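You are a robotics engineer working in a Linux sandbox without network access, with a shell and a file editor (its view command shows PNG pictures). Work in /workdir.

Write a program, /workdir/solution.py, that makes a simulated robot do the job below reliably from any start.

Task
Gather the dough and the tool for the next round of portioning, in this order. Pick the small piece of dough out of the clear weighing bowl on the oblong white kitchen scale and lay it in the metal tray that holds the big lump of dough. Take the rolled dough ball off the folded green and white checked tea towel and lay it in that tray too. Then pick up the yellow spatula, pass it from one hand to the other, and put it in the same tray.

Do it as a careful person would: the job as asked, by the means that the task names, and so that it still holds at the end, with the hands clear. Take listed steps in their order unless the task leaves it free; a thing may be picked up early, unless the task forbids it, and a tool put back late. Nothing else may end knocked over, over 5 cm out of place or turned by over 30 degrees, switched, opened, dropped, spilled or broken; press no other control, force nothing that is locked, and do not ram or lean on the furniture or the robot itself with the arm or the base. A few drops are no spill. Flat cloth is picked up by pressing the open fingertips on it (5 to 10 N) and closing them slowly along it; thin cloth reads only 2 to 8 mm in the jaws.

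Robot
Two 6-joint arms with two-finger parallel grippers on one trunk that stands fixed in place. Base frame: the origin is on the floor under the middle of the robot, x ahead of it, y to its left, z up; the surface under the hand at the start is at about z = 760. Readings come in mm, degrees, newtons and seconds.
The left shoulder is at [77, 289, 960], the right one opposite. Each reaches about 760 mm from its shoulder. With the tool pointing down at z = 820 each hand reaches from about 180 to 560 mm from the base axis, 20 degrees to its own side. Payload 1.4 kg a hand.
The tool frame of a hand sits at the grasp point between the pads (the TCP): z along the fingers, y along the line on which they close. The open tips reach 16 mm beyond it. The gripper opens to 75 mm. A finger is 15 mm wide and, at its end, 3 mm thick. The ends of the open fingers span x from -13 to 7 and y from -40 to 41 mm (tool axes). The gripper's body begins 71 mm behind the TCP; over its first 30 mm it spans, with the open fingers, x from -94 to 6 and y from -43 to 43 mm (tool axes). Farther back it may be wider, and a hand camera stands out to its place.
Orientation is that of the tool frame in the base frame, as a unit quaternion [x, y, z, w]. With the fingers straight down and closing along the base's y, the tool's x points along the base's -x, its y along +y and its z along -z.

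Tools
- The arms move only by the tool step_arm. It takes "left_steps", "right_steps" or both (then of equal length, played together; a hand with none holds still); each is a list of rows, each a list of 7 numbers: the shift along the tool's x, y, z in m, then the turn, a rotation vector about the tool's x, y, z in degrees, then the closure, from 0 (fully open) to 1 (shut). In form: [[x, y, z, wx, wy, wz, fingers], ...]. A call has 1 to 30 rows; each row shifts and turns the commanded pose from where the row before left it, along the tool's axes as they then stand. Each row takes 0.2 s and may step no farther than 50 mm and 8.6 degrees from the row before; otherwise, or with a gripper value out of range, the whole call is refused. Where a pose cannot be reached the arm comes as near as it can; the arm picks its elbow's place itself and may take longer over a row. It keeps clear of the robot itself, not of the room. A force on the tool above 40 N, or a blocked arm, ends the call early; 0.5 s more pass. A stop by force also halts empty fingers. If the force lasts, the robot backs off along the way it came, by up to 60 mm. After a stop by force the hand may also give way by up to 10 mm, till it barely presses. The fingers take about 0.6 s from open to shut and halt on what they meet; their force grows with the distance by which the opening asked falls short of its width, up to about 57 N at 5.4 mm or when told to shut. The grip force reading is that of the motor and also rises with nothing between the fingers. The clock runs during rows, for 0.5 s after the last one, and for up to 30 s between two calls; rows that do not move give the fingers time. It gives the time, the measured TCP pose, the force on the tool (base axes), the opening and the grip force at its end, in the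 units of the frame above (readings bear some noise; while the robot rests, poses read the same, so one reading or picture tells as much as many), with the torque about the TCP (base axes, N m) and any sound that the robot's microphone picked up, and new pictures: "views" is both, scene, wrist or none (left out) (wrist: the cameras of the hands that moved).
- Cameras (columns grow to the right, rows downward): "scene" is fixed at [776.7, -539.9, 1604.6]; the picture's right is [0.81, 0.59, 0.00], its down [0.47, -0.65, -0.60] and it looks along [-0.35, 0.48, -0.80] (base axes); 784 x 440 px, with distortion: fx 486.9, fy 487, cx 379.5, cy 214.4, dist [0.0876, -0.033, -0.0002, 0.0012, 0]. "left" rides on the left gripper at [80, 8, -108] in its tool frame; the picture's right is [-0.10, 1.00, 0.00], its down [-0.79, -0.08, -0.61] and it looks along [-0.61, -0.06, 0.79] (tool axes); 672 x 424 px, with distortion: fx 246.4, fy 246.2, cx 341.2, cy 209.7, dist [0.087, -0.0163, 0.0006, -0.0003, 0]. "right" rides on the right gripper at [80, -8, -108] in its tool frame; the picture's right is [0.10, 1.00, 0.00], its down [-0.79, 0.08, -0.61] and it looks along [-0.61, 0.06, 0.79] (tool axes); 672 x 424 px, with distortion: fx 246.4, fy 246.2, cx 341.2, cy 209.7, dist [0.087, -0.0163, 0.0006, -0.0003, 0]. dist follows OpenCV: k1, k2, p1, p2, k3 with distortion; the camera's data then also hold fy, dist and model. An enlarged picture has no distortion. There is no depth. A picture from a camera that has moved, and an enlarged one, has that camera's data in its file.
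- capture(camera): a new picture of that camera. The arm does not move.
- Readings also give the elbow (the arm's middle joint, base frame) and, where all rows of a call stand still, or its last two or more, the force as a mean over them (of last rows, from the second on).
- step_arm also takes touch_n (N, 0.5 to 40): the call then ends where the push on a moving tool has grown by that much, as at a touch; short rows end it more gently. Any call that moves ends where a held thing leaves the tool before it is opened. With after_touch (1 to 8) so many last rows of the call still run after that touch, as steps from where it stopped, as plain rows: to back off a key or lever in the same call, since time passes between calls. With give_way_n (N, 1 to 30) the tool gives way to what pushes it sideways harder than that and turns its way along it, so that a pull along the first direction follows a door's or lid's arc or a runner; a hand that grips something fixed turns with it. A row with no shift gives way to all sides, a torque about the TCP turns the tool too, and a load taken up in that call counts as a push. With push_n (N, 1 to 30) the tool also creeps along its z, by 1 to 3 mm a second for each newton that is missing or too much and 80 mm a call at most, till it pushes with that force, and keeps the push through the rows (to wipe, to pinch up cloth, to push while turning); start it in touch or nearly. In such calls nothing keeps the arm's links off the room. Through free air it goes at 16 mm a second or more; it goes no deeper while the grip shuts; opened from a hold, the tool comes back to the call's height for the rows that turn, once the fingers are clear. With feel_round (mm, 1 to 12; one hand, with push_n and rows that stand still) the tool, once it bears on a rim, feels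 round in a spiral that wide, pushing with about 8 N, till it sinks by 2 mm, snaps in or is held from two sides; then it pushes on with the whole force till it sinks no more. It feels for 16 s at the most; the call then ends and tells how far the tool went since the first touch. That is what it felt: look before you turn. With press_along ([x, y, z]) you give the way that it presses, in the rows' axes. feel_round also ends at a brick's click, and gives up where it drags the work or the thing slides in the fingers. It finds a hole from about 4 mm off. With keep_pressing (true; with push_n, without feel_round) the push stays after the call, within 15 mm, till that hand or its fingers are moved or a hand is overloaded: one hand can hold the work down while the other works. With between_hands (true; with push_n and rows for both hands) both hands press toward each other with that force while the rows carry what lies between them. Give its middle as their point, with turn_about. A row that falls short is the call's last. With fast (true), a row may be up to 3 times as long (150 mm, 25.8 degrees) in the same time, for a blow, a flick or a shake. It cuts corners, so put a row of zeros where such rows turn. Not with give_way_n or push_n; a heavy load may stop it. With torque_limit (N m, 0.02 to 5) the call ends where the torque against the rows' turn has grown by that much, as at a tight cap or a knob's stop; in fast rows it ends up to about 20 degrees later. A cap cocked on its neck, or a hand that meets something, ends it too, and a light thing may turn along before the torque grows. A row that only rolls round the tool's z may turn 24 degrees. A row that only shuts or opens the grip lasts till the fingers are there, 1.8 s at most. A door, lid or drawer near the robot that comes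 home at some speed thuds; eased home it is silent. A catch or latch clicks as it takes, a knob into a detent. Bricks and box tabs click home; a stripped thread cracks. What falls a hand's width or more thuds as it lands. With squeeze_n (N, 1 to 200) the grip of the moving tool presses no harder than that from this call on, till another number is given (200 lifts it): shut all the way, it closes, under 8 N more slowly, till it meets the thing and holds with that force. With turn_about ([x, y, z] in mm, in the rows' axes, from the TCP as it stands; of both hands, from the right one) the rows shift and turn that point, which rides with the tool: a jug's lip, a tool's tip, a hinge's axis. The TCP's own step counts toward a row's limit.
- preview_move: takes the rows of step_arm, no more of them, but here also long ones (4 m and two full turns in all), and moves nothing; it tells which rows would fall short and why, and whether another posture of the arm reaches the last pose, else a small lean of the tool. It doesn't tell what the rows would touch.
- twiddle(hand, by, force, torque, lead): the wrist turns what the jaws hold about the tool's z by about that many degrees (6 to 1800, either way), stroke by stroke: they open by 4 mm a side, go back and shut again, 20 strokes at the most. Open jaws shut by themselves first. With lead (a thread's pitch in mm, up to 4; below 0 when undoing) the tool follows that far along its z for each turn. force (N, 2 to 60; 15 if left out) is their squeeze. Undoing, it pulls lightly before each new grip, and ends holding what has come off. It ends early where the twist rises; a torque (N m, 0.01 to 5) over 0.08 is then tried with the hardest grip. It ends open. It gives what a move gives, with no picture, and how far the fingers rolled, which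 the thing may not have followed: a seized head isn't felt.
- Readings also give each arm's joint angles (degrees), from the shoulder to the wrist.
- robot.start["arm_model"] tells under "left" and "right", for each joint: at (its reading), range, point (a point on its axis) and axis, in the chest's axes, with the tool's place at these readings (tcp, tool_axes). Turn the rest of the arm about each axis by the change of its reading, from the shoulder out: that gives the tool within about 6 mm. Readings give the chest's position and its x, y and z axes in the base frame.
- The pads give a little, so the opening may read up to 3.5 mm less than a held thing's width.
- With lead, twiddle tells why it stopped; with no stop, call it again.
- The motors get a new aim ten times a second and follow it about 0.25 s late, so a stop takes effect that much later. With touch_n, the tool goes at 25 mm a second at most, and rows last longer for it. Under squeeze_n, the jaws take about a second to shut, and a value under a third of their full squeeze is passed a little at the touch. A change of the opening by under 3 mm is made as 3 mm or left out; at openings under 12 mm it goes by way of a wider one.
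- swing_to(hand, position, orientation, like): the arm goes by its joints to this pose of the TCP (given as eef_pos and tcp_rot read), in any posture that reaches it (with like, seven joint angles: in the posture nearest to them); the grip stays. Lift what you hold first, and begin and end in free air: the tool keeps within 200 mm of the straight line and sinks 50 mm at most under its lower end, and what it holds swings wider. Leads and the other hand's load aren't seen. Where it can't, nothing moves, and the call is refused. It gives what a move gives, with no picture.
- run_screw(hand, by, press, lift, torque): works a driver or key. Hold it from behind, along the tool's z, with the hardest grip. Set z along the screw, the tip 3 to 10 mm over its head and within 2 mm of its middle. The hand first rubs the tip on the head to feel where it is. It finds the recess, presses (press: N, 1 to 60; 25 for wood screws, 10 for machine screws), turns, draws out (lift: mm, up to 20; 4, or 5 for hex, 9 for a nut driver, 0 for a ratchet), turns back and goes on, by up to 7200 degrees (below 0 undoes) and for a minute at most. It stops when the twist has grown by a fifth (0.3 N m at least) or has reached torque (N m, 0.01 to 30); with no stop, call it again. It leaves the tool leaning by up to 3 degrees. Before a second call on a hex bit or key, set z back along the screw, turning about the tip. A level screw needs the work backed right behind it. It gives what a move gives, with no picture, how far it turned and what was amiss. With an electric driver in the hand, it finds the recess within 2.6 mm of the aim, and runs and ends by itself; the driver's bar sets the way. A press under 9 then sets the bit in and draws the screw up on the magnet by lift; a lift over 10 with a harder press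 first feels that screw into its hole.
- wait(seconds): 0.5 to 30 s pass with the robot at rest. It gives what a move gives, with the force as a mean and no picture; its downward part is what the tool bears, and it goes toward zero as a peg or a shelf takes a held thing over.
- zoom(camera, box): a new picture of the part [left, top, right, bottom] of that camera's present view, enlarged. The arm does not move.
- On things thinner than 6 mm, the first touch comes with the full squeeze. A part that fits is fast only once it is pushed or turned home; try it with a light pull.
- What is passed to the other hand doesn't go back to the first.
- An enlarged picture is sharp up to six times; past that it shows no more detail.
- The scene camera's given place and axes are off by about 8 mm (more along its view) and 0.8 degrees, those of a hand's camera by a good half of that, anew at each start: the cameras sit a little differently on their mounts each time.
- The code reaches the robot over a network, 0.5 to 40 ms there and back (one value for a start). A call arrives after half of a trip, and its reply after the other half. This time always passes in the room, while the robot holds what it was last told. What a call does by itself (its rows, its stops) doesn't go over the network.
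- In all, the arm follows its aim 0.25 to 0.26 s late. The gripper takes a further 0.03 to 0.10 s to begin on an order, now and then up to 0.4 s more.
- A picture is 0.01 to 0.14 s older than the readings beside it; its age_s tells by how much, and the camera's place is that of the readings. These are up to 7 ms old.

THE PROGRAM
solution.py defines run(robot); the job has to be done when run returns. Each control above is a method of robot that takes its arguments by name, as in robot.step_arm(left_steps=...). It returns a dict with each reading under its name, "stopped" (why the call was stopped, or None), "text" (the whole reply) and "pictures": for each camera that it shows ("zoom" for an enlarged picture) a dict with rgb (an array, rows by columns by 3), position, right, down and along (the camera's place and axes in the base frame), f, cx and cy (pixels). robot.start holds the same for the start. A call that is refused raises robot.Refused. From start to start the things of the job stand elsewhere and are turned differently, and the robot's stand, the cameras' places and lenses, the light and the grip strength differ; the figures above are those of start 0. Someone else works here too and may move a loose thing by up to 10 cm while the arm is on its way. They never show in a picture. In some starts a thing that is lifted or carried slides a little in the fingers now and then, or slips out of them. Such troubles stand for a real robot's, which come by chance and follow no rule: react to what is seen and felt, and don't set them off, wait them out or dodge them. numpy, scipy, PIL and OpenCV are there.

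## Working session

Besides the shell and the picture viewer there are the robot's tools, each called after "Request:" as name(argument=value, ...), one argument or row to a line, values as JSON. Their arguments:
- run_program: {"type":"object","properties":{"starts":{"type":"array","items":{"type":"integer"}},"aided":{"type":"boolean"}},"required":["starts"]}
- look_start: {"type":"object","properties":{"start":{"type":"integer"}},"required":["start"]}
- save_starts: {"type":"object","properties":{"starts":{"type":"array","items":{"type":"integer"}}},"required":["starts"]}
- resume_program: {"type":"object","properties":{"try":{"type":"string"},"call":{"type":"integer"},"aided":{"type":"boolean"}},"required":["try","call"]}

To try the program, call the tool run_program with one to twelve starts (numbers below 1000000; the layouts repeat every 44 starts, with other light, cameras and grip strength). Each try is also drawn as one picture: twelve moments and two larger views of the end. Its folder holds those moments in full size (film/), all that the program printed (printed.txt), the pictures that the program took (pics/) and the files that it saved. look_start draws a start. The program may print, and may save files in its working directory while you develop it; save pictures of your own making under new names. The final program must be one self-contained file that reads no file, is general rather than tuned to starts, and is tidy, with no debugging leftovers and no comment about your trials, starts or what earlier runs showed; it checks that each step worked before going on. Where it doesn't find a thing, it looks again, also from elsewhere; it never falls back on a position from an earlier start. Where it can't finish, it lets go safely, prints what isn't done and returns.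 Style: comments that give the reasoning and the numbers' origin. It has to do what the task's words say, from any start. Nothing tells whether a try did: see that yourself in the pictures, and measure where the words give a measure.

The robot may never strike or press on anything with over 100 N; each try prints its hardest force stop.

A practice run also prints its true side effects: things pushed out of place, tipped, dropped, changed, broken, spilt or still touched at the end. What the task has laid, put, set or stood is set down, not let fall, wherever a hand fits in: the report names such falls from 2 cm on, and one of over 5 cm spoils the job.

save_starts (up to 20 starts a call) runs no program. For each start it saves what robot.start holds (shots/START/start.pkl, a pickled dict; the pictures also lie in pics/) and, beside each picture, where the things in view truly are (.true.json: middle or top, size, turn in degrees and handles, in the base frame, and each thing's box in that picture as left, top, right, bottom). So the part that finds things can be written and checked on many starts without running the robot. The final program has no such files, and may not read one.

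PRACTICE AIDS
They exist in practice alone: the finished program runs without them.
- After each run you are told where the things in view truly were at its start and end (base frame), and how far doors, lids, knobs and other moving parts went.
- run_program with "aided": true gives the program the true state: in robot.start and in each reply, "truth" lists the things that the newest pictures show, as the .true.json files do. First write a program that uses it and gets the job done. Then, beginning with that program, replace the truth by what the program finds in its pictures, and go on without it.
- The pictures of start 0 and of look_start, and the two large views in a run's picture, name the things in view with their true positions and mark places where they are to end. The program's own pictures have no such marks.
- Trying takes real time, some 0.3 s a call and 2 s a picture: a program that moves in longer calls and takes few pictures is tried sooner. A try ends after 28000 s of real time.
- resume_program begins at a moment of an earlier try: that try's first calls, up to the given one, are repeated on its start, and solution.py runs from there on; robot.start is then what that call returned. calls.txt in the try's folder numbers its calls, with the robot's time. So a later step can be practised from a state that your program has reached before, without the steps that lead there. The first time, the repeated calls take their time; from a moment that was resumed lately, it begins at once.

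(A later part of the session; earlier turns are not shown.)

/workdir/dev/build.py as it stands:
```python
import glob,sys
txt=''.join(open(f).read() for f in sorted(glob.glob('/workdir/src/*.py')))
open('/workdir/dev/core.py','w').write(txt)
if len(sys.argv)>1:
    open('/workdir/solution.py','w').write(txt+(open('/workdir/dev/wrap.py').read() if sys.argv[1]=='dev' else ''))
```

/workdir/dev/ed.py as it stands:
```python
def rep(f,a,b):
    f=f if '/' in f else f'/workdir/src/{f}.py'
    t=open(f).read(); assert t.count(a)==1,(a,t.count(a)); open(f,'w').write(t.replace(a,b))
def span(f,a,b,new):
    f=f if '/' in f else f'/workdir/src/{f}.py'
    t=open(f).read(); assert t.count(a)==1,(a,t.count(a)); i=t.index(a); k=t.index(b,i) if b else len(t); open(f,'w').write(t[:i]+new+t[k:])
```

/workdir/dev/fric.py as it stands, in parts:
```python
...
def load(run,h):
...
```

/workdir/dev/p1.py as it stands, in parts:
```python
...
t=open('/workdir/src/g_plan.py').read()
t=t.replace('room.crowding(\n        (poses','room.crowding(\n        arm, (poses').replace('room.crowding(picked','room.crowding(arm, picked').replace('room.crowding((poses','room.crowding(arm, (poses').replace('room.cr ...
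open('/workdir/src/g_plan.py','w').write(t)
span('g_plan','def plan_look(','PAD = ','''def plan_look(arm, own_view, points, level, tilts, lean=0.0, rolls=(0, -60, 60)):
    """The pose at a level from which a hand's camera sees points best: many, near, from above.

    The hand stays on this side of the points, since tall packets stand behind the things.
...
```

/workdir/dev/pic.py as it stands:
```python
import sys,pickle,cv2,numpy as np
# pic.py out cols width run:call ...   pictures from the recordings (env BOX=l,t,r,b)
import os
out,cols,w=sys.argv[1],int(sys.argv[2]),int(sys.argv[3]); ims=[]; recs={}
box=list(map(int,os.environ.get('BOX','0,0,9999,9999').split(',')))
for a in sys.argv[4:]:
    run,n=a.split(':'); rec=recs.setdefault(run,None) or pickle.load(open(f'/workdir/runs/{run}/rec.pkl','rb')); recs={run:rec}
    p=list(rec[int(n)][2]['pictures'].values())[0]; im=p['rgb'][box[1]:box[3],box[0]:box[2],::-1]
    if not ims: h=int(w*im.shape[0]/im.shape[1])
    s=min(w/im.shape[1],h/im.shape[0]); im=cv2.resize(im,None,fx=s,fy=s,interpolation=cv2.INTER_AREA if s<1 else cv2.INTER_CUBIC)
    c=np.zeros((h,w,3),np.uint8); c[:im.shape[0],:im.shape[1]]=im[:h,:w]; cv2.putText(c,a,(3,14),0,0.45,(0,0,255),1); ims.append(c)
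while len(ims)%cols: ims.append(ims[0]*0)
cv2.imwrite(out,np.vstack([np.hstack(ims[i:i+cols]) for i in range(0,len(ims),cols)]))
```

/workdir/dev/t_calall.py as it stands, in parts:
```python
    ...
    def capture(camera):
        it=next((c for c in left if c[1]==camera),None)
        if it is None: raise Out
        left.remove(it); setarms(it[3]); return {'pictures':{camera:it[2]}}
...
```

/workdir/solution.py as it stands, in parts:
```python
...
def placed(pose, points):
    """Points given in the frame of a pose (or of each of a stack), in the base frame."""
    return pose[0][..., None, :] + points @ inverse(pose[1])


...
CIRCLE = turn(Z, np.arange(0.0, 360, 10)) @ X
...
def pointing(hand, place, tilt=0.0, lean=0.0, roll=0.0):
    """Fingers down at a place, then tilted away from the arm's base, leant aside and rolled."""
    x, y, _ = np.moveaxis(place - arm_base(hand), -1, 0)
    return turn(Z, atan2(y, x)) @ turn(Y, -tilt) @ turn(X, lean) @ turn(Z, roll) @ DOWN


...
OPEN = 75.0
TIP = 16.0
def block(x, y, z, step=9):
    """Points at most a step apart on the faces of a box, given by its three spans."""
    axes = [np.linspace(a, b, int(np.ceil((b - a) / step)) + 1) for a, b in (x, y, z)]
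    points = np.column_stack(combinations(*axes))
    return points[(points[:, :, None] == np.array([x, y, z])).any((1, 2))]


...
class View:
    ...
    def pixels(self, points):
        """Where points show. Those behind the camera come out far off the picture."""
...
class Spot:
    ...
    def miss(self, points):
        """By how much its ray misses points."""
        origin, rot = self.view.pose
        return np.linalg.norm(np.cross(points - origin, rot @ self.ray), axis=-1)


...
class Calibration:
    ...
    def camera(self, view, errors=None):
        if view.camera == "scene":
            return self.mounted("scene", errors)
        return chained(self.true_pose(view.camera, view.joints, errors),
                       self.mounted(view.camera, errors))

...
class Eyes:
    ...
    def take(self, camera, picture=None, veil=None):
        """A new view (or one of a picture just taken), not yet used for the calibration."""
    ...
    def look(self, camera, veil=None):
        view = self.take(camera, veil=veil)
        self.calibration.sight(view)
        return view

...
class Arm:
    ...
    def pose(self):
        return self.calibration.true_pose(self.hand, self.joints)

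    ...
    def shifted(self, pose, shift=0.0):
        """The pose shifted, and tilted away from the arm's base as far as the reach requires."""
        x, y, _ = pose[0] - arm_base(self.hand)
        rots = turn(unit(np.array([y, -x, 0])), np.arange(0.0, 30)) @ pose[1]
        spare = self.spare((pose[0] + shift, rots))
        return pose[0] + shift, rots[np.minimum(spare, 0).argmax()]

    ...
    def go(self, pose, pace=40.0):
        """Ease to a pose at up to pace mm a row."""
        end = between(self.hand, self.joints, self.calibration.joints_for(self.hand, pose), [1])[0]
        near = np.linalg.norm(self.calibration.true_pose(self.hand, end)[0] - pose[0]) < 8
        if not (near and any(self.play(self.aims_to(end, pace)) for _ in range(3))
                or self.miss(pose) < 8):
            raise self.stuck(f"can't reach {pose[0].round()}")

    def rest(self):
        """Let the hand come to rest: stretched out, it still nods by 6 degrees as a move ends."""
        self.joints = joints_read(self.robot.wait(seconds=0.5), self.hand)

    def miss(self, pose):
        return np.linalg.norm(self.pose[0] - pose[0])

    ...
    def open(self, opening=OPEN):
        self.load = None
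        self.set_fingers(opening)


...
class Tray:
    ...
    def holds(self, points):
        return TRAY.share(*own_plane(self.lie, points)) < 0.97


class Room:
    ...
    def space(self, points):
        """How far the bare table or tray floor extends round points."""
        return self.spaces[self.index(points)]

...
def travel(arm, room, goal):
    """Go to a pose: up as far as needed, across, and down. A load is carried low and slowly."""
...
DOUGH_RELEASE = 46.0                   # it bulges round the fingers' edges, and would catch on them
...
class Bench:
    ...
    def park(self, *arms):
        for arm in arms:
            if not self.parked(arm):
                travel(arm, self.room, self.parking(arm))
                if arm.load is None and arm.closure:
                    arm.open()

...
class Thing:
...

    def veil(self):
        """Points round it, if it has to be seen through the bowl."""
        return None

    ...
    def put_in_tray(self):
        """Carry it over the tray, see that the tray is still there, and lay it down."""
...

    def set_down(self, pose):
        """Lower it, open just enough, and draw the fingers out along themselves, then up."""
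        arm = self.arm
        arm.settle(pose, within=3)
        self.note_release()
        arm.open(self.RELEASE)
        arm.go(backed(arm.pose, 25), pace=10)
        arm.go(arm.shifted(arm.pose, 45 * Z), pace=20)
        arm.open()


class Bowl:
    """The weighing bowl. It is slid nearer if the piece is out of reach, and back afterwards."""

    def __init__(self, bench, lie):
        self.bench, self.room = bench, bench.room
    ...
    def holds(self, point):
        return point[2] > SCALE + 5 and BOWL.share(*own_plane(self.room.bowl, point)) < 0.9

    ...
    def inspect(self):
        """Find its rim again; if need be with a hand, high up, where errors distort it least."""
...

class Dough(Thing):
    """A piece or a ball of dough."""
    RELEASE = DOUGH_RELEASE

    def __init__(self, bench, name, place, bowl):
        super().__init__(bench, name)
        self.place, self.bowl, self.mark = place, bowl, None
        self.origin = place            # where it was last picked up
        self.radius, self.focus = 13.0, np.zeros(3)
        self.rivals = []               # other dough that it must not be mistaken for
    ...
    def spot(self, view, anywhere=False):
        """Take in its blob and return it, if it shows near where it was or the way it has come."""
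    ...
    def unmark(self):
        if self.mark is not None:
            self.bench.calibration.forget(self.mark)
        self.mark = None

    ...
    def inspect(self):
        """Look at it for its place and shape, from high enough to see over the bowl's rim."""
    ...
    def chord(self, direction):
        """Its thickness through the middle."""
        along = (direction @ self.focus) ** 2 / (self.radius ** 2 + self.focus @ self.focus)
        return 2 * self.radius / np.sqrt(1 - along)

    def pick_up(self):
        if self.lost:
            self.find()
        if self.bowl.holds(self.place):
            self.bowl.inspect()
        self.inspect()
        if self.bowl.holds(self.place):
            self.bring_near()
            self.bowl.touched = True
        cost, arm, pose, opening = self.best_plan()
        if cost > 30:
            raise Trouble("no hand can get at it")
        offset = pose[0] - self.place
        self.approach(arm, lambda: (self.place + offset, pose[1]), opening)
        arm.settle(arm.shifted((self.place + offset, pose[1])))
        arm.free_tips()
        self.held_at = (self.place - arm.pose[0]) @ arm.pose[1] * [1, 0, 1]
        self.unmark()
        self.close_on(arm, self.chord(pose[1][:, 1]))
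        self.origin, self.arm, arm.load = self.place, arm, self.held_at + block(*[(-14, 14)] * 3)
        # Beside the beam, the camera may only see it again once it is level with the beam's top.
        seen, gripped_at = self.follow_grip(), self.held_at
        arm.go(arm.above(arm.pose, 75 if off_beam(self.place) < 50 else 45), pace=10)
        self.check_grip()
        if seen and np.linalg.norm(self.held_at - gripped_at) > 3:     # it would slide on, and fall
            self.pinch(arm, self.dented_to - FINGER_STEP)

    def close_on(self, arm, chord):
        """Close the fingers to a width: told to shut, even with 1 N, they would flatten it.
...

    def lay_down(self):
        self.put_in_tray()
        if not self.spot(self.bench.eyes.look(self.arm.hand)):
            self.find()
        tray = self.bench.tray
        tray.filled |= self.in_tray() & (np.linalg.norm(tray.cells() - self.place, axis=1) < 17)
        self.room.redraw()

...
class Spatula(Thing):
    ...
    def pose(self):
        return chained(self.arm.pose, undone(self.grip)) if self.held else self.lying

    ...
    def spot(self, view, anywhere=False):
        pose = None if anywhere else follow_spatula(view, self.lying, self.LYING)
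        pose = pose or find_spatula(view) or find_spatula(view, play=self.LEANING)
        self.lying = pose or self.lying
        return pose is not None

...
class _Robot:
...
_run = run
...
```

```bash
cd /workdir; sed -n 236,300p runs/049_start271/log.txt | cut -c1-200; python dev/pic.py dev/m2.png 3 560 049_start271:122 049_start271:125 049_start271:131 049_start271:135 049_start271:138 049_start271:141
```

```text
[102] travel right [ 223. -463. 1020.] tilt 0 q [-47.  -1.  97.  82.   2.   3.] miss [ 0.6  1.1 -0.1] (0.1s)
[103]    step l 26 rows -> [ 408.7   14.3 1005.6] F [-4.1  3.4 -3.5] w 75.0 gf 0.1 
[103] go       miss [ 0.2 -0.4 -0.1] (0.0s)
[103] travel left [ 412.4    4.3 1010. ] tilt 20 q [-39.  38.  48.  77.  -2.   1.] miss [ 0.2 -0.4 -0.1] (0.0s)
[105]    capture left
[105] look ('left', 21, 13) (0.2s)
[105] spot the dough ball left True mark 3 used True [484.2 -32.9 785.7] err [ 4.2 -2.9 -0.3] size 14.3 slim 1.06 (0.0s)
[105] plan_dough_grip 1.4 left [483.  -33.7 795.5] tilt 6 q [ -43.   71.   36.   74.    4. -103.] radius 13.9 focus [4.9 1.2 0. ] crowd 0.0 open 42 (0.1s)
[105] plan_dough_place 3.3 left [666.5 122.9 783.6] tilt 40 q [-15.  72.  43.  27.  -2.   1.] held [-0.5  0.   9. ] (0.1s)
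[105] plan_dough_grip 0.5 right [483.8 -33.2 795.8] tilt 6 q [32. 65. 45. 61.  2. -4.] radius 13.9 focus [4.9 1.2 0. ] crowd 0.0 open 42 (0.1s)
[105] plan_dough_place 11.9 right [649.8  66.1 782.4] tilt 50 q [32. 79. 32. 16.  2.  1.] held [-0.5  0.   9. ] (0.1s)
[106]    step l 29 rows -> [453.5   2.1 894.8] F [ 1.3 -1.9  1.6] w 75.0 gf 0.1 
[106] go       miss [-0.6  2.7 -6.1] (0.0s)
[106] travel left [457.1 -13.3 905.5] tilt 6 q [ -44.   54.   45.   82.    5. -102.] miss [-0.6  2.7 -6.1] (0.0s)
[107]    step l 4 rows -> [453.7   2.1 894.7] F [0.8 0.3 0.6] w 42.0 gf 0.1 
[109]    capture left
[109] spot the dough ball left True mark 3 used True [484.4 -32.9 785.7] err [ 4.4 -2.9 -0.3] size 14.4 slim 1.10 (0.0s)
[110]    step l 10 rows -> [465.5  -8.9 856.2] F [-6.2  4.5 -0.7] w 42.0 gf 0.1 
[110] go       miss [-0.2 -0.8  0.7] (0.0s)
[112]    capture left
[112] spot the dough ball left True mark 3 used True [484.5 -32.9 785.7] err [ 4.5 -2.9 -0.3] size 14.3 slim 1.10 (0.0s)
[113]    step l 10 rows -> [475.4 -14.7 818.5] F [-3.7  2.3  0.5] w 42.0 gf 0.0 
[113] go       miss [0.1 0.7 0.1] (0.0s)
[115]    capture left
[115] spot the dough ball left True mark 3 used True [484.5 -32.9 785.7] err [ 4.5 -2.9 -0.3] size 14.2 slim 1.07 (0.0s)
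[116]    step l 10 rows -> [482.1 -20.2 791.7] F [-4.7  4.9  0.2] w 42.0 gf 0.0 
[116] go       miss [0.2 0.9 0.8] (0.0s)
[116] settle left miss [0.2 0.9 0.8] rot [ 0.  -0.  -0.1] (0.0s)
[117]    step l 4 rows -> [482.6 -20.7 791.7] F [-0.5 -0.2  0.9] w 30.0 gf 0.4 
[118]    step l 4 rows -> [482.6 -20.2 791.7] F [-3.4  2.7  1.6] w 25.0 gf 0.1 
[119]    step l 4 rows -> [484.1 -20.6 791.8] F [-3.8  3.   1.2] w 21.2 gf 0.0 
[120] presses True 21.2 (0.0s)
[122]    capture left
[122] follow_grip True [-0.5  0.  10.6] err [ 5.2 -3.8 -0.3] (0.1s)
[123]    step l 12 rows -> [472.7 -12.3 834.2] F [ 5.1 -4.7 -0.4] w 21.2 gf 0.1 
[123] go       miss [-1.3  0.2 -2.8] (0.0s)
[125]    capture left
[125] follow_grip False [-0.5  0.  10.6] err [  3.3 -17.2  23.8] (0.1s)
[126]    step l 4 rows -> [472.3 -11.3 834.6] F [ 2.3 -2.9 -1.3] w 36.2 gf 0.1 
[127]    step l 8 rows -> [470.6 -13.1 859. ] F [-0.9 -0.5  0.4] w 36.2 gf 0.0 
[127] go       miss [ 0.6 -0.6 -0.5] (0.0s)
[128]    step l 30 rows -> [392.  370.6 956.9] F [ 0.1 -0.5 -1. ] w 36.2 gf 0.1 
[129]    step l 21 rows -> [ 227.1  457.  1018.1] F [2.  1.2 1. ] w 36.2 gf 0.1 
[129] go       miss [0.3 0.3 0.1] (0.0s)
[129] travel left [ 223.  463. 1020.] tilt 0 q [44.  4. 93. 87. -1.  3.] miss [0.3 0.3 0.1] (0.1s)
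[130]    step l 4 rows -> [ 226.9  457.1 1018.1] F [1.6 1.8 1.3] w 75.0 gf 0.1 
[130] withdraw  (0.1s)
[131]    capture scene
[131] look ('scene', 36, 24) (0.3s)
[131] spot the dough ball scene False mark None used False [474.3 -25.2 785.5] err [-210.7  -53.2   14.5] (0.0s)
[132]    step r 28 rows -> [448.  -15.4 927.2] F [-6.  -4.6 -2.4] w 75.0 gf 0.0 
[132] go       miss [0.5 0.3 0.5] (0.0s)
[132] travel right [453.2 -24.7 925. ] tilt 10 q [35. 50. 44. 73.  3.  1.] miss [0.5 0.3 0.5] (0.0s)
[134]    capture right
[134] look ('right', 28, 19) (0.2s)
[134] spot the dough ball right False mark None used False [474.3 -25.2 785.5] err [-210.7  -53.2   14.5] (0.0s)
[135]    step r 10 rows -> [ 564.6 -107.3  928.4] F [1.2 0.7 1.6] w 75.0 gf 0.0 
[135] go       miss [2.3 0.4 0.3] (0.0s)
[135] travel right [ 567.4 -115.3  925. ] tilt 20 q [20. 57. 33. 68.  3.  1.] miss [2.3 0.4 0.3] (0.0s)
[137]    capture right
[137] look ('right', 19, 8) (0.1s)
[137] spot the dough ball right False mark None used False [474.3 -25.2 785.5] err [-210.7  -53.2   14.5] (0.0s)
[138]    step r 27 rows -> [ 219.4 -467.  1018.6] F [ 2.2 -1.8  1.9] w 75.0 gf 0.0 
[138] go       miss [-0.9 -0.   0.9] (0.0s)
[138] travel right [ 223. -463. 1020.] tilt 0 q [-47.  -1.  97.  82.   2.   3.] miss [-0.9 -0.   0.9] (0.0s)Traceback (most recent call last):
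  File "/workdir/dev/pic.py", line 8, in <module>
    p=list(rec[int(n)][2]['pictures'].values())[0]; im=p['rgb'][box[1]:box[3],box[0]:box[2],::-1]
      ~~~~~~~~~~~~~~~~~~~~~~~~~~~~~~~~~~~~~~~~~^^^
IndexError: list index out of range
```

```bash
cd /workdir; python dev/pic.py dev/m2.png 2 672 049_start271:115 049_start271:122 049_start271:125 049_start271:131
```

```text
(no output)
```

View /workdir/dev/m2.png

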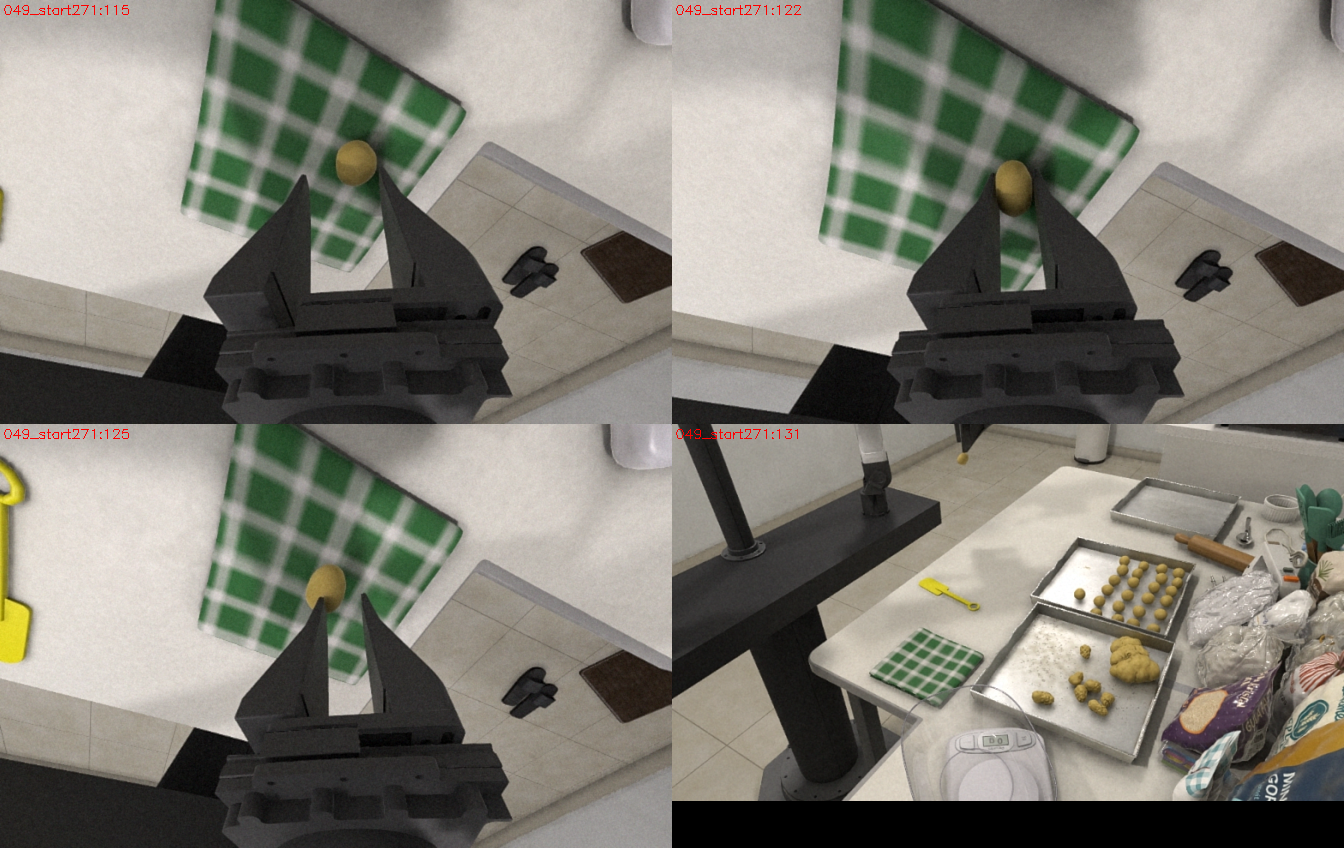

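```bash
cd /workdir; cat dev/x_resume.py; ls dev; cat runs/049_start271/calls.txt | sed -n 115,132p | cut -c1-200
```

```text
_OLD = _pk.load(open("/workdir/runs/%s/rec.pkl" % RES[0], "rb"))
class _Hybrid:
    def __init__(s, robot): s._r, s.start, s.Refused, s.n = robot, _OLD[0][2], robot.Refused, 0
    def __getattr__(s, name):
        def call(**k):
            s.n += 1
            if s.n > RES[1]: return getattr(s._r, name)(**k)
            assert _OLD[s.n][0] == name, (s.n, name, _OLD[s.n][0])
            return _OLD[s.n][2]
        return call
_run2 = run
def run(robot): _run2(_Hybrid(robot))
__pycache__
an1.py
an2.py
an3.py
an4.py
an5.py
an6.py
at.sh
ba.py
ba_19_left.txt
ba_19_right.txt
ba_24_left.txt
ba_24_right.txt
ba_31_left.txt
ba_31_right.txt
build.py
cal_new.pkl
cal_old.pkl
calrec
camerr.py
capt.py
cmd2.py
cmd3.py
cmdtrack.py
col.py
core.py
core_old.py
crop.py
e1.py
ed.py
exp1.py
exp2.py
exp3.py
exp4.py
exp5.py
fitmodel.py
fitmodel2.py
fric.py
fric2.py
k0.py
kin.py
m1.png
m2.png
mont.py
montage.py
moved.pkl
mv.py
p1.py
pic.py
replay.py
s.sh
search.py
show.py
t1.py
t_beam.py
t_blob.py
t_cal.py
t_calall.py
t_calcmp.py
t_calrun.py
t_data.py
t_data3.py
t_direct.py
t_far.py
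t_far2.py
t_first.py
t_first2.py
t_fit.py
t_geo.py
t_griplog.py
t_griplog2.py
t_grips.py
t_grips2.py
t_guard.py
t_guard2.py
t_held.py
t_hist.py
t_marks.py
t_moved.py
t_moves.py
t_near.py
t_pair.py
t_pairs.py
t_pinch.py
t_plan.py
t_press.py
t_q.py
t_q2.py
t_rim.py
t_rimreach.py
t_slide.py
t_slips.py
t_spat.py
t_spplan.py
t_still.py
t_stroke.py
t_take.py
t_tip.py
t_tip2.py
t_touch.py
t_track.py
t_veil.py
t_view.py
t_x.py
tab.py
truecam.py
variant.txt
warm.py
wrap.py
x_fault.py
x_grip.py
x_grip2.py
x_grip3.py
x_resume.py
x_squeeze.py
115 259.0 s capture
116 261.6 s step_arm
117 263.2 s step_arm
118 264.5 s step_arm
119 266.2 s step_arm
120 267.2 s wait
121 268.2 s wait
122 268.3 s capture
123 271.3 s step_arm
124 272.3 s wait
125 272.3 s capture
126 273.9 s step_arm
127 276.1 s step_arm
128 282.6 s step_arm
129 287.3 s step_arm
130 288.9 s step_arm
131 288.9 s capture
132 295.9 s step_arm
```

```bash
cd /workdir; cp solution.py dev/sol_049.py; cat > dev/x_break.py <<'EOF'

_OLD = _pk.load(open("/workdir/runs/%s/rec.pkl" % RES[0], "rb"))
class _Break(BaseException): pass
_S = {}
class _Hybrid:
    def __init__(s, robot): s._r, s.start, s.Refused, s.n = robot, _OLD[0][2], robot.Refused, 0
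    def __getattr__(s, name):
        def call(**k):
            s.n += 1
            if s.n == RES[1] + 1: raise _Break()
            if s.n > RES[1]: return getattr(s._r, name)(**k)
            assert _OLD[s.n][0] == name, (s.n, name, _OLD[s.n][0])
            return _OLD[s.n][2]
        return call
_ft0 = find_things
def find_things(bench):
    r = _ft0(bench); _S.update(bench=bench, bowl=r[0], things=r[1]); return r
def run(robot):
    R = _Robot(_Hybrid(robot))
    try:
        _run(R)
    except _Break:
        try: experiment(R, **_S)
        except Exception: print(_tb.format_exc()[-900:])
    _pk.dump(_REC, open("rec.pkl", "wb"))
EOF
cat > /tmp/x1.py <<'EOF'

def zoom(R, cam, box, name):
    p = R.zoom(camera=cam, box=box)["pictures"]; p = p.get("zoom") or list(p.values())[0]
    cv2.imwrite(name + ".png", p["rgb"][..., ::-1])
def truth_ball(R, near):
    r = R.capture(camera="scene")
    c = np.array([t["centre"] for t in r["truth"] if t["name"] == "dough ball"])
    return c[np.linalg.norm(c - near, axis=1).argmin()]
def experiment(R, bench, bowl, things):
    L, Rt = bench.arms["left"], bench.arms["right"]
    zoom(R, "left", [200, 100, 480, 280], "z0")
    place = np.array([380., 60, 860])
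    travel(L, bench.room, (place, pointing("left", place, 10)))
    L.rest()
    p = bench.calibration.camera(bench.first["scene"]); v = bench.eyes.take("scene")
    for i, roll in enumerate((0, 90, -90)):
        L.go((place, pointing("left", place, 10, 0, roll))); L.rest()
        c, r = v.pixels(place - 20 * Z).astype(int)
        zoom(R, "scene", [int(c - 45), int(r - 30), int(c + 45), int(r + 30)], "z%d" % (i + 1))
        b = truth_ball(R, place); print("ball in tool", (b - L.pose[0]) @ L.pose[1])
EOF
cp dev/sol_049.py solution.py; echo 'RES=("049_start271",130)' >> solution.py; cat dev/x_break.py /tmp/x1.py >> solution.py
```

```text
(no output)
```

Request:
resume_program(
  try="049_start271",
  call=130,
  aided=true,
)

```text
start 271: the program ran to its end; ended at 337 s after 17 calls; force stops 0; side effects: scale bowl was pushed out of place; ball is still touched; picture: runs/050_start271/film.png
truly, at the start (base frame, mm): dough piece middle [743.0, -136.0, 812.0]; work tray top [708.0, 119.0, 763.0], turned -86.0 degrees; dough ball middle [480.0, -30.0, 786.0]; spatula middle [351.0, 207.0, 763.0], turned 172.0 degrees; work tray middle [708.0, 119.0, 774.0], turned -86.0 degrees; folded tea towel middle [455.0, -5.0, 768.0], turned -90.0 degrees; dough ball middle [614.0, 348.0, 773.0]; scale zero button middle [632.0, -128.0, 787.0], slid to -0.0 (shut 0.0, open 2.0); dough ball middle [661.0, 345.0, 774.0]; dough ball middle [674.0, 297.0, 774.0]; dough ball middle [661.0, 395.0, 772.0]
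truly, at the end (base frame, mm): dough piece middle [685.0, 28.0, 771.0]; work tray top [708.0, 119.0, 763.0], turned -86.0 degrees; dough ball middle [353.0, 90.0, 817.0]; spatula middle [351.0, 207.0, 763.0], turned 172.0 degrees; work tray middle [708.0, 119.0, 774.0], turned -86.0 degrees; folded tea towel middle [455.0, -5.0, 768.0], turned -90.0 degrees; scale zero button middle [632.0, -128.0, 787.0], slid to -0.0 (shut 0.0, open 2.0); dough piece middle [717.0, 103.0, 773.0]; dough piece middle [701.0, 179.0, 770.0]; scale power button middle [704.0, -77.0, 787.0], slid to -0.0 (shut 0.0, open 2.0); dough piece middle [737.0, 75.0, 771.0]; dough ball middle [614.0, 348.0, 773.0]; dough piece middle [747.0, 100.0, 772.0]; dough ball middle [674.0, 297.0, 774.0]; weighing bowl middle [687.0, -185.0, 833.0], turned -38.0 degrees; kitchen scale middle [704.0, -154.0, 780.0], turned -144.0 degrees
truly, parts that move: scale zero button slides from 0 (shut) to 2 (open) mm: -0 at the start, -0 to -0 on the way, -0 at the end; scale power button slides from 0 (shut) to 2 (open) mm: -0 at the start, -0 to -0 on the way, -0 at the end
the dough ball: it isn't in the left hand any more
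ball in tool [ 12.4 -35.9  34.4]
ball in tool [  6.1 -30.3  34. ]
ball in tool [  8.4 -45.3  35. ]
```

```bash
cd /workdir; python - <<'EOF'
import cv2,numpy as np
ims=[cv2.resize(cv2.imread(f'runs/050_start271/z{i}.png'),(600,400)) for i in range(4)]
cv2.imwrite('dev/m2.png',np.vstack([np.hstack(ims[:2]),np.hstack(ims[2:])]))
EOF
```

```text
(no output)
```

View /workdir/dev/m2.png

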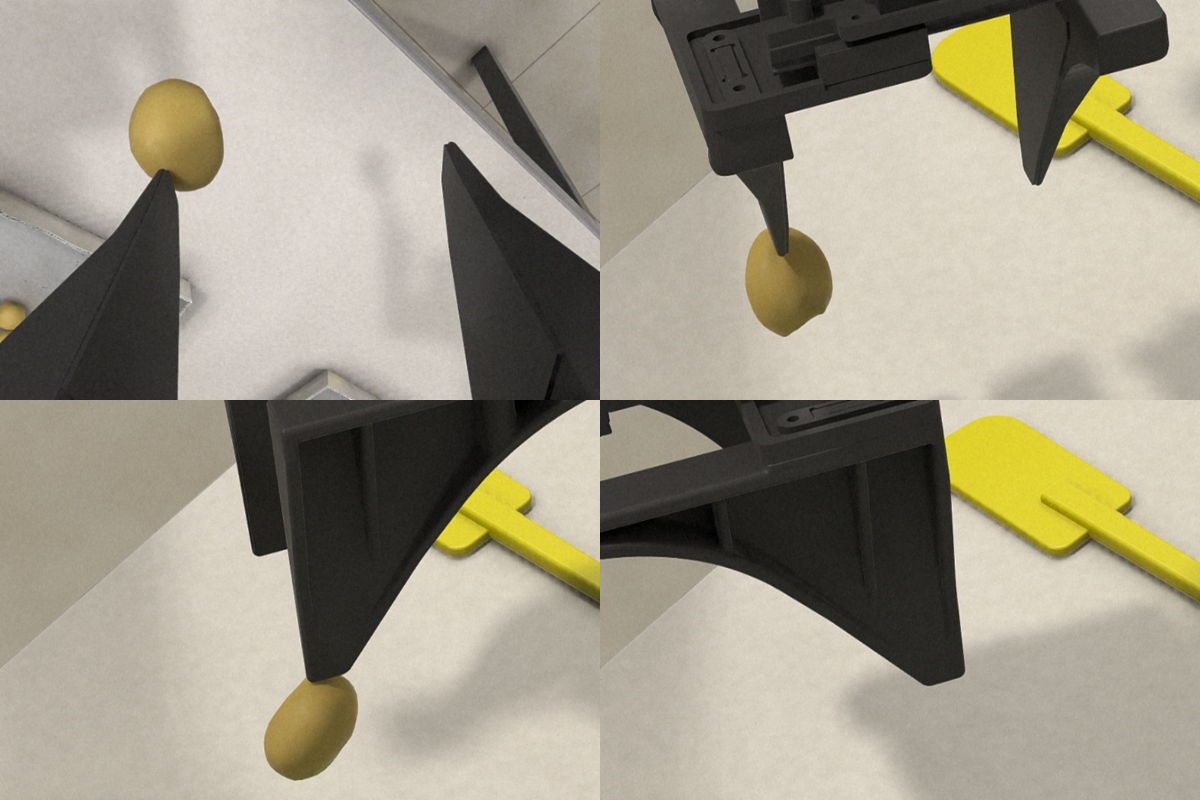

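```bash
cd /workdir; cat > /tmp/x0.py <<'EOF'

def truth_ball(R, near):
    r = R.capture(camera="scene")
    c = np.array([t["centre"] for t in r["truth"] if t["name"] == "dough ball"])
    return c[np.linalg.norm(c - near, axis=1).argmin()]
EOF
cat > /tmp/x1.py <<'EOF'
def experiment(R, bench, bowl, things):
    L, Rt = bench.arms["left"], bench.arms["right"]
    place = np.array([500., 150, 760 + 16 + 70])
    rot = pointing("left", place, 10)
    travel(L, bench.room, (place, rot))
    def state(tag):
        b = truth_ball(R, L.pose[0]); print(tag, "tip height", L.pose[0][2] - 776, "ball", b, "in tool", (b - L.pose[0]) @ L.pose[1]); return b
    state("start")
    for h, drag in ((28, 0), (20, 0), (20, 40), (13, 0), (13, 40), (13, -40)):
        L.go((place - (70 - h) * Z, rot), pace=8); state("down %s" % h)
        if drag: L.go((place - (70 - h) * Z + drag * rot[:, 1], rot), pace=8); state("drag")
        L.go((place, rot), pace=15)
        if state("up")[2] < 785: break
EOF
cp dev/sol_049.py solution.py; echo 'RES=("049_start271",130)' >> solution.py; cat dev/x_break.py /tmp/x0.py /tmp/x1.py >> solution.py
```

```text
(no output)
```

Request:
resume_program(
  try="049_start271",
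  call=130,
  aided=true,
)

```text
start 271: the program ran to its end; ended at 345 s after 16 calls; force stops 0; side effects: scale bowl was pushed out of place; picture: runs/051_start271/film.png
truly, at the start (base frame, mm): dough piece middle [743.0, -136.0, 812.0]; work tray top [708.0, 119.0, 763.0], turned -86.0 degrees; dough ball middle [480.0, -30.0, 786.0]; spatula middle [351.0, 207.0, 763.0], turned 172.0 degrees; work tray middle [708.0, 119.0, 774.0], turned -86.0 degrees; folded tea towel middle [455.0, -5.0, 768.0], turned -90.0 degrees; dough ball middle [614.0, 348.0, 773.0]; scale zero button middle [632.0, -128.0, 787.0], slid to -0.0 (shut 0.0, open 2.0); dough ball middle [661.0, 345.0, 774.0]; dough ball middle [674.0, 297.0, 774.0]; dough ball middle [661.0, 395.0, 772.0]
truly, at the end (base frame, mm): dough piece middle [685.0, 28.0, 771.0]; work tray top [708.0, 119.0, 763.0], turned -86.0 degrees; dough ball middle [481.0, 125.0, 769.0]; spatula middle [351.0, 207.0, 763.0], turned 172.0 degrees; work tray middle [708.0, 119.0, 774.0], turned -86.0 degrees; folded tea towel middle [455.0, -5.0, 768.0], turned -90.0 degrees; dough piece middle [701.0, 179.0, 770.0]; dough piece middle [717.0, 103.0, 773.0]; dough ball middle [614.0, 348.0, 773.0]; dough ball middle [674.0, 297.0, 774.0]; dough ball middle [661.0, 345.0, 774.0]; dough piece middle [737.0, 75.0, 771.0]; dough piece middle [747.0, 100.0, 772.0]; dough ball middle [720.0, 301.0, 773.0]; dough ball middle [704.0, 348.0, 772.0]; dough lump middle [786.0, 194.0, 780.0]
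truly, parts that move: scale zero button slides from 0 (shut) to 2 (open) mm: -0 at the start, -0 to -0 on the way, -0 at the end
the dough ball: it isn't in the left hand any more
start tip height 69.51929733272095 ball [482. 118. 812.] in tool [ 12.7 -34.9  31.9]
down 28 tip height 28.54657550362822 ball [480. 118. 771.] in tool [ 12.6 -37.5  31.9]
up tip height 69.94007964312698 ball [481. 117. 812.] in tool [ 12.8 -36.9  32. ]
down 20 tip height 20.898323545848598 ball [480. 117. 769.] in tool [ 12.2 -37.9  26.1]
up tip height 68.92318721762479 ball [482. 117. 815.] in tool [ 12.5 -36.   28.2]
down 20 tip height 21.108910811406645 ball [481. 117. 769.] in tool [ 11.8 -37.4  26.5]
drag tip height 20.001477144487353 ball [481. 125. 769.] in tool [ 16.3 -70.3  24.3]
up tip height 70.28407466205738 ball [481. 125. 769.] in tool [ 23.9 -30.2  74.2]
```

```bash
cd /workdir/dev; cat > /tmp/e.py <<'EOF'
from ed import *
rep('i_job','''    def veil(self):
        return self.place + block(*[(-23, 23)] * 3) if self.bowl.holds(self.place) else None
''','''    def caught_on(self, view):
        """The side (1 or -1, else 0) of the open fingertip at which a hand's view shows dough.

        From a parked hand, dough on the table looks a third as big as it would there.
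        """
        for sign, blob in itertools.product((-1, 1), view.spots):
            tip = placed(self.bench.arms[view.camera].pose, hanging(OPEN, sign)[None])[0]
            size = blob.radius * np.linalg.norm(tip - view.pose[0])
            if blob.kind == "dough" and size > 8 and blob.miss(tip) < 22:
                return sign
        return 0

    def find(self):
        """Dough may catch on a fingertip and hang there. It is then carried on as it is."""
        self.bench.park(*self.bench.arms.values())
        for arm in self.bench.arms.values():
            if sign := self.caught_on(self.bench.eyes.take(arm.hand)):
                arm.open(DOUGH_RELEASE)
                self.hold(arm, hanging(DOUGH_RELEASE, sign))
                return
        super().find()

    def hold(self, arm, point):
        self.arm, self.held_at, arm.load = arm, point, point + block(*[(-14, 14)] * 3)
        self.place, self.lost = placed(arm.pose, point[None])[0], False

    def veil(self):
        return self.place + block(*[(-23, 23)] * 3) if self.bowl.holds(self.place) else None
''')
rep('i_job','''        if self.lost:
            self.find()
        if self.bowl.holds(self.place):
            self.bowl.inspect()''','''        if self.lost:
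            self.find()
        if self.held:
            return
        if self.bowl.holds(self.place):
            self.bowl.inspect()''')
rep('i_job','''        self.held_at = (self.place - arm.pose[0]) @ arm.pose[1] * [1, 0, 1]
        self.unmark()
        self.close_on(arm, self.chord(pose[1][:, 1]))
        self.origin, self.arm, arm.load = self.place, arm, self.held_at + block(*[(-14, 14)] * 3)
''','''        self.origin, point = self.place, (self.place - arm.pose[0]) @ arm.pose[1] * [1, 0, 1]
        self.unmark()
        self.close_on(arm, self.chord(pose[1][:, 1]))
        self.hold(arm, point)
''')
rep('i_job','''    def lay_down(self):
        self.put_in_tray()
        if not self.spot(self.bench.eyes.look(self.arm.hand)):
            self.find()
''','''    def set_down(self, pose):
        """What hangs on one finger is wiped off: pressed on by 8 mm, and left behind sideways."""
        if self.held_at[1]:
            arm, place = self.arm, placed(pose, self.held_at[None])[0]
            way = 30 * CIRCLE[self.room.space(place + 30 * CIRCLE).argmax()]
            arm.go(arm.shifted(pose, -8 * Z), pace=8)
            pose = arm.shifted(pose, way - 8 * Z)
        super().set_down(pose)

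    def lay_down(self):
        self.put_in_tray()
        view = self.bench.eyes.look(self.arm.hand)
        if self.caught_on(view) or not self.spot(view):
            self.find()
''')
rep('i_job','''class Dough(Thing):
''','''def hanging(opening, sign):
    """Where in the tool frame dough hangs from a fingertip."""
    return np.array([1.0, sign * opening / 2, TIP + 10])


class Dough(Thing):
''')
EOF
PYTHONPATH=. python /tmp/e.py; cd ..; python dev/build.py dev; echo 'RES=("049_start271",130)' >> solution.py; cat dev/x_resume.py >> solution.py
```

```text
(no output)
```

Request:
resume_program(
  try="049_start271",
  call=130,
  aided=true,
)

```text
start 271: the program ran to its end; ended at 458 s after 64 calls; force stops 0; side effects: none; picture: runs/052_start271/film.png
truly, at the start (base frame, mm): dough piece middle [743.0, -136.0, 812.0]; work tray top [708.0, 119.0, 763.0], turned -86.0 degrees; dough ball middle [480.0, -30.0, 786.0]; spatula middle [351.0, 207.0, 763.0], turned 172.0 degrees; work tray middle [708.0, 119.0, 774.0], turned -86.0 degrees; folded tea towel middle [455.0, -5.0, 768.0], turned -90.0 degrees; dough ball middle [614.0, 348.0, 773.0]; scale zero button middle [632.0, -128.0, 787.0], slid to -0.0 (shut 0.0, open 2.0); dough ball middle [661.0, 345.0, 774.0]; dough ball middle [674.0, 297.0, 774.0]; dough ball middle [661.0, 395.0, 772.0]
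truly, at the end (base frame, mm): dough piece middle [685.0, 28.0, 771.0]; work tray top [708.0, 119.0, 763.0], turned -86.0 degrees; dough ball middle [637.0, 92.0, 773.0]; spatula middle [351.0, 207.0, 763.0], turned 172.0 degrees; work tray middle [708.0, 119.0, 774.0], turned -86.0 degrees
truly, parts that move: scale zero button slides from 0 (shut) to 2 (open) mm: -0 at the start, -0 to -0 on the way, -0 at the end; scale power button slides from 0 (shut) to 2 (open) mm: -0 at the start, -0 to -0 on the way, -0 at the end; round scale tare button slides from 0 (shut) to 2 (open) mm: -0 at the start, -0 to -0 on the way, -0 at the end; round scale power button slides from 0 (shut) to 2 (open) mm: -0 at the start, -0 to -0 on the way, -0 at the end
the dough ball: it isn't in the left hand any more
the spatula: the hands can't both pass the spatula on and reach the tray with it
the spatula: the hands can't both pass the spatula on and reach the tray with it
the spatula: the hands can't both pass the spatula on and reach the tray with it
the spatula: the hands can't both pass the spatula on and reach the tray with it
the spatula: the hands can't both pass the spatula on and reach the tray with it
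the spatula: the hands can't both pass the spatula on and reach the tray with it
the spatula: the hands can't both pass the spatula on and reach the tray with it
the spatula: the hands can't both pass the spatula on and reach the tray with it
Stopped: the spatula didn't get into the tray in 8 attempts. Still to be put in the tray: the spatula.
```

```bash
cd /workdir; grep -n "" runs/052_start271/log.txt | sed -n 283,335p | grep -v "go       miss" | cut -c1-200; ls runs/052_start271/film | tail -3; cat dev/replay.py
```

```text
283:[132]    capture left
284:[133]    step l 4 rows -> [ 226.6  455.9 1018. ] F [1.4 1.2 0.9] w 45.0 gf 0.1 
285:[133] plan_dough_place 4.1 left [661.9 148.2 796.1] tilt 45 q [-13.  63.  61.  14.  -3.  -0.] held [  1. -23.  26.] (0.1s)
286:[134]    step l 30 rows -> [619.9 232.9 850.5] F [-4.3  1.1  1.4] w 45.0 gf 0.0 
287:[135]    step l 12 rows -> [654.6 154.  827.1] F [-7.1  2.3  0.1] w 45.0 gf 0.1 
289:[135] travel left [654.5 150.1 836.1] tilt 45 q [-13.  57.  63.  18.  -3.  -0.] miss [-2.1 -0.1 -1.2] (0.1s)
290:[136]    capture scene
291:[136] look ('scene', 35, 22) (0.2s)
292:[136] fit tray scene reach 4 -> [713. 114.   3.] 0.68  (0.1s)
293:[136] fit tray scene reach 110 -> [713. 114.   3.] 0.68  (1.2s)
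294:[138]    capture left
295:[138] follow_grip True [ 11.4 -23.   31.7] err [ 8.2 -7.1  0.3] (0.1s)
296:[138] plan_dough_place 2.5 left [661.  116.1 808.6] tilt 40 q [-16.  69.  42.  31.  -3.  -1.] held [ 11.4 -23.   31.7] (0.1s)
297:[139]    step l 15 rows -> [663.2 121.7 795.1] F [-8.3  3.   0.4] w 45.0 gf 0.0 
299:[140]    step l 11 rows -> [638.9 140.6 792.4] F [ 7.  -2.5 -1.1] w 45.0 gf 0.0 
301:[140] settle left miss [-0.   1.  -0.6] rot [0.2 0.5 0.3] (0.0s)
302:[141]    step l 4 rows -> [638.9 140.6 792.4] F [ 6.3 -2.4 -1.1] w 45.0 gf 0.0 
303:[142]    step l 8 rows -> [623.9 145.7 810.8] F [ 6.2 -1.1 -1. ] w 45.0 gf 0.0 
305:[143]    step l 8 rows -> [625.5 146.1 856.1] F [-1.   0.3 -3. ] w 45.0 gf 0.0 
307:[144]    step l 4 rows -> [625.7 145.8 858.9] F [ 5.3 -1.6 -1.4] w 75.0 gf 0.0 
308:[146]    capture left
309:[146] look ('left', 8, 0) (0.1s)
310:[146] spot the dough ball left True mark 35 used True [634.3  93.4 773.5] err [-2.7  1.4  0.5] size 14.8 slim 1.14 (0.0s)
311:[146] deliver the dough ball done (4.6s)
312:[147]    step l 28 rows -> [ 226.4  456.9 1017.2] F [2.4 2.  2.7] w 75.0 gf 0.1 
314:[147] travel left [ 223.  463. 1020.] tilt 0 q [44.  4. 93. 87. -1.  3.] miss [-0.6  0.5 -0.9] (0.0s)
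315:[148]    capture scene
316:[148] look ('scene', 37, 25) (0.2s)
317:[148] spot scene True [353.9 203.9 763.2] yaw 171.0 x.z 0.00 y.z -0.00 err [ 2.9 -3.1  0.2] true yaw 172.0 (0.1s)
318:[148] withdraw  (0.0s)
319:[149]    capture scene
320:[149] look ('scene', 38, 25) (0.3s)
321:[149] spot scene True [353.9 203.9 763.2] yaw 171.0 x.z 0.00 y.z -0.00 err [ 2.9 -3.1  0.2] true yaw 172.0 (0.1s)
322:[149] withdraw  (0.0s)
323:[150]    capture scene
324:[150] look ('scene', 37, 25) (0.3s)
325:[150] spot scene True [353.9 203.8 763.2] yaw 171.1 x.z 0.00 y.z -0.00 err [ 2.9 -3.2  0.2] true yaw 172.0 (0.1s)
326:[150] withdraw  (0.0s)
327:[151]    capture scene
328:[151] look ('scene', 36, 25) (0.3s)
329:[151] spot scene True [353.7 203.8 763.2] yaw 171.0 x.z 0.00 y.z -0.00 err [ 2.7 -3.2  0.2] true yaw 172.0 (0.1s)
330:[151] withdraw  (0.0s)
331:[152]    capture scene
332:[152] look ('scene', 37, 25) (0.2s)
333:[152] spot scene True [353.7 203.8 763.2] yaw 171.0 x.z 0.00 y.z -0.00 err [ 2.7 -3.2  0.2] true yaw 172.0 (0.1s)
334:[152] withdraw  (0.0s)
335:[153]    capture scene
09_418s.png
10_445s.png
11_458s.png
"""replay(run, hook): run the run's own solution.py on its recorded replies; hook(n, name, kwargs, reply, G) after each call"""
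import pickle, sys, numpy as np, io, contextlib
class Done(BaseException): pass
def replay(run, hook=None, upto=10**9, src=None):
    rec=pickle.load(open(f'/workdir/runs/{run}/rec.pkl','rb'))
    txt=open(src or f'/workdir/runs/{run}/solution.py').read().split('# ======== development only')[0]
    G={'__name__':'sol'}; exec(compile(txt,'sol','exec'),G)
    init=G['Bench'].__init__
    def bi(s,robot): G['B']=s; init(s,robot)
    G['Bench'].__init__=bi
    di=G['Dough'].__init__
    def dd(s,*a,**k): G.setdefault('D',[]).append(s); di(s,*a,**k)
    G['Dough'].__init__=dd
    class R:
        Refused=type('Refused',(Exception,),{}); start=rec[0][2]; n=0
        def __getattr__(s,name):
            def call(**k):
                if hook: hook(s.n,rec,G)      # state after call n
                s.n+=1
                if s.n>upto or s.n>=len(rec): raise Done
                assert rec[s.n][0]==name,(s.n,name,rec[s.n][0])
                return rec[s.n][2]
            return call
    try: G['run'](R())
    except Done: pass
    return G,rec
def truth(rec,n,name,near=None):
    for i in range(n,-1,-1):
        ts=[t for t in rec[i][2].get('truth') or [] if t['name']==name and 'centre' in t]
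        if near is not None: ts=[t for t in ts if np.linalg.norm(np.array(t['centre'])-near)<40]
        if ts: return ts[0],i
    return None,None
```

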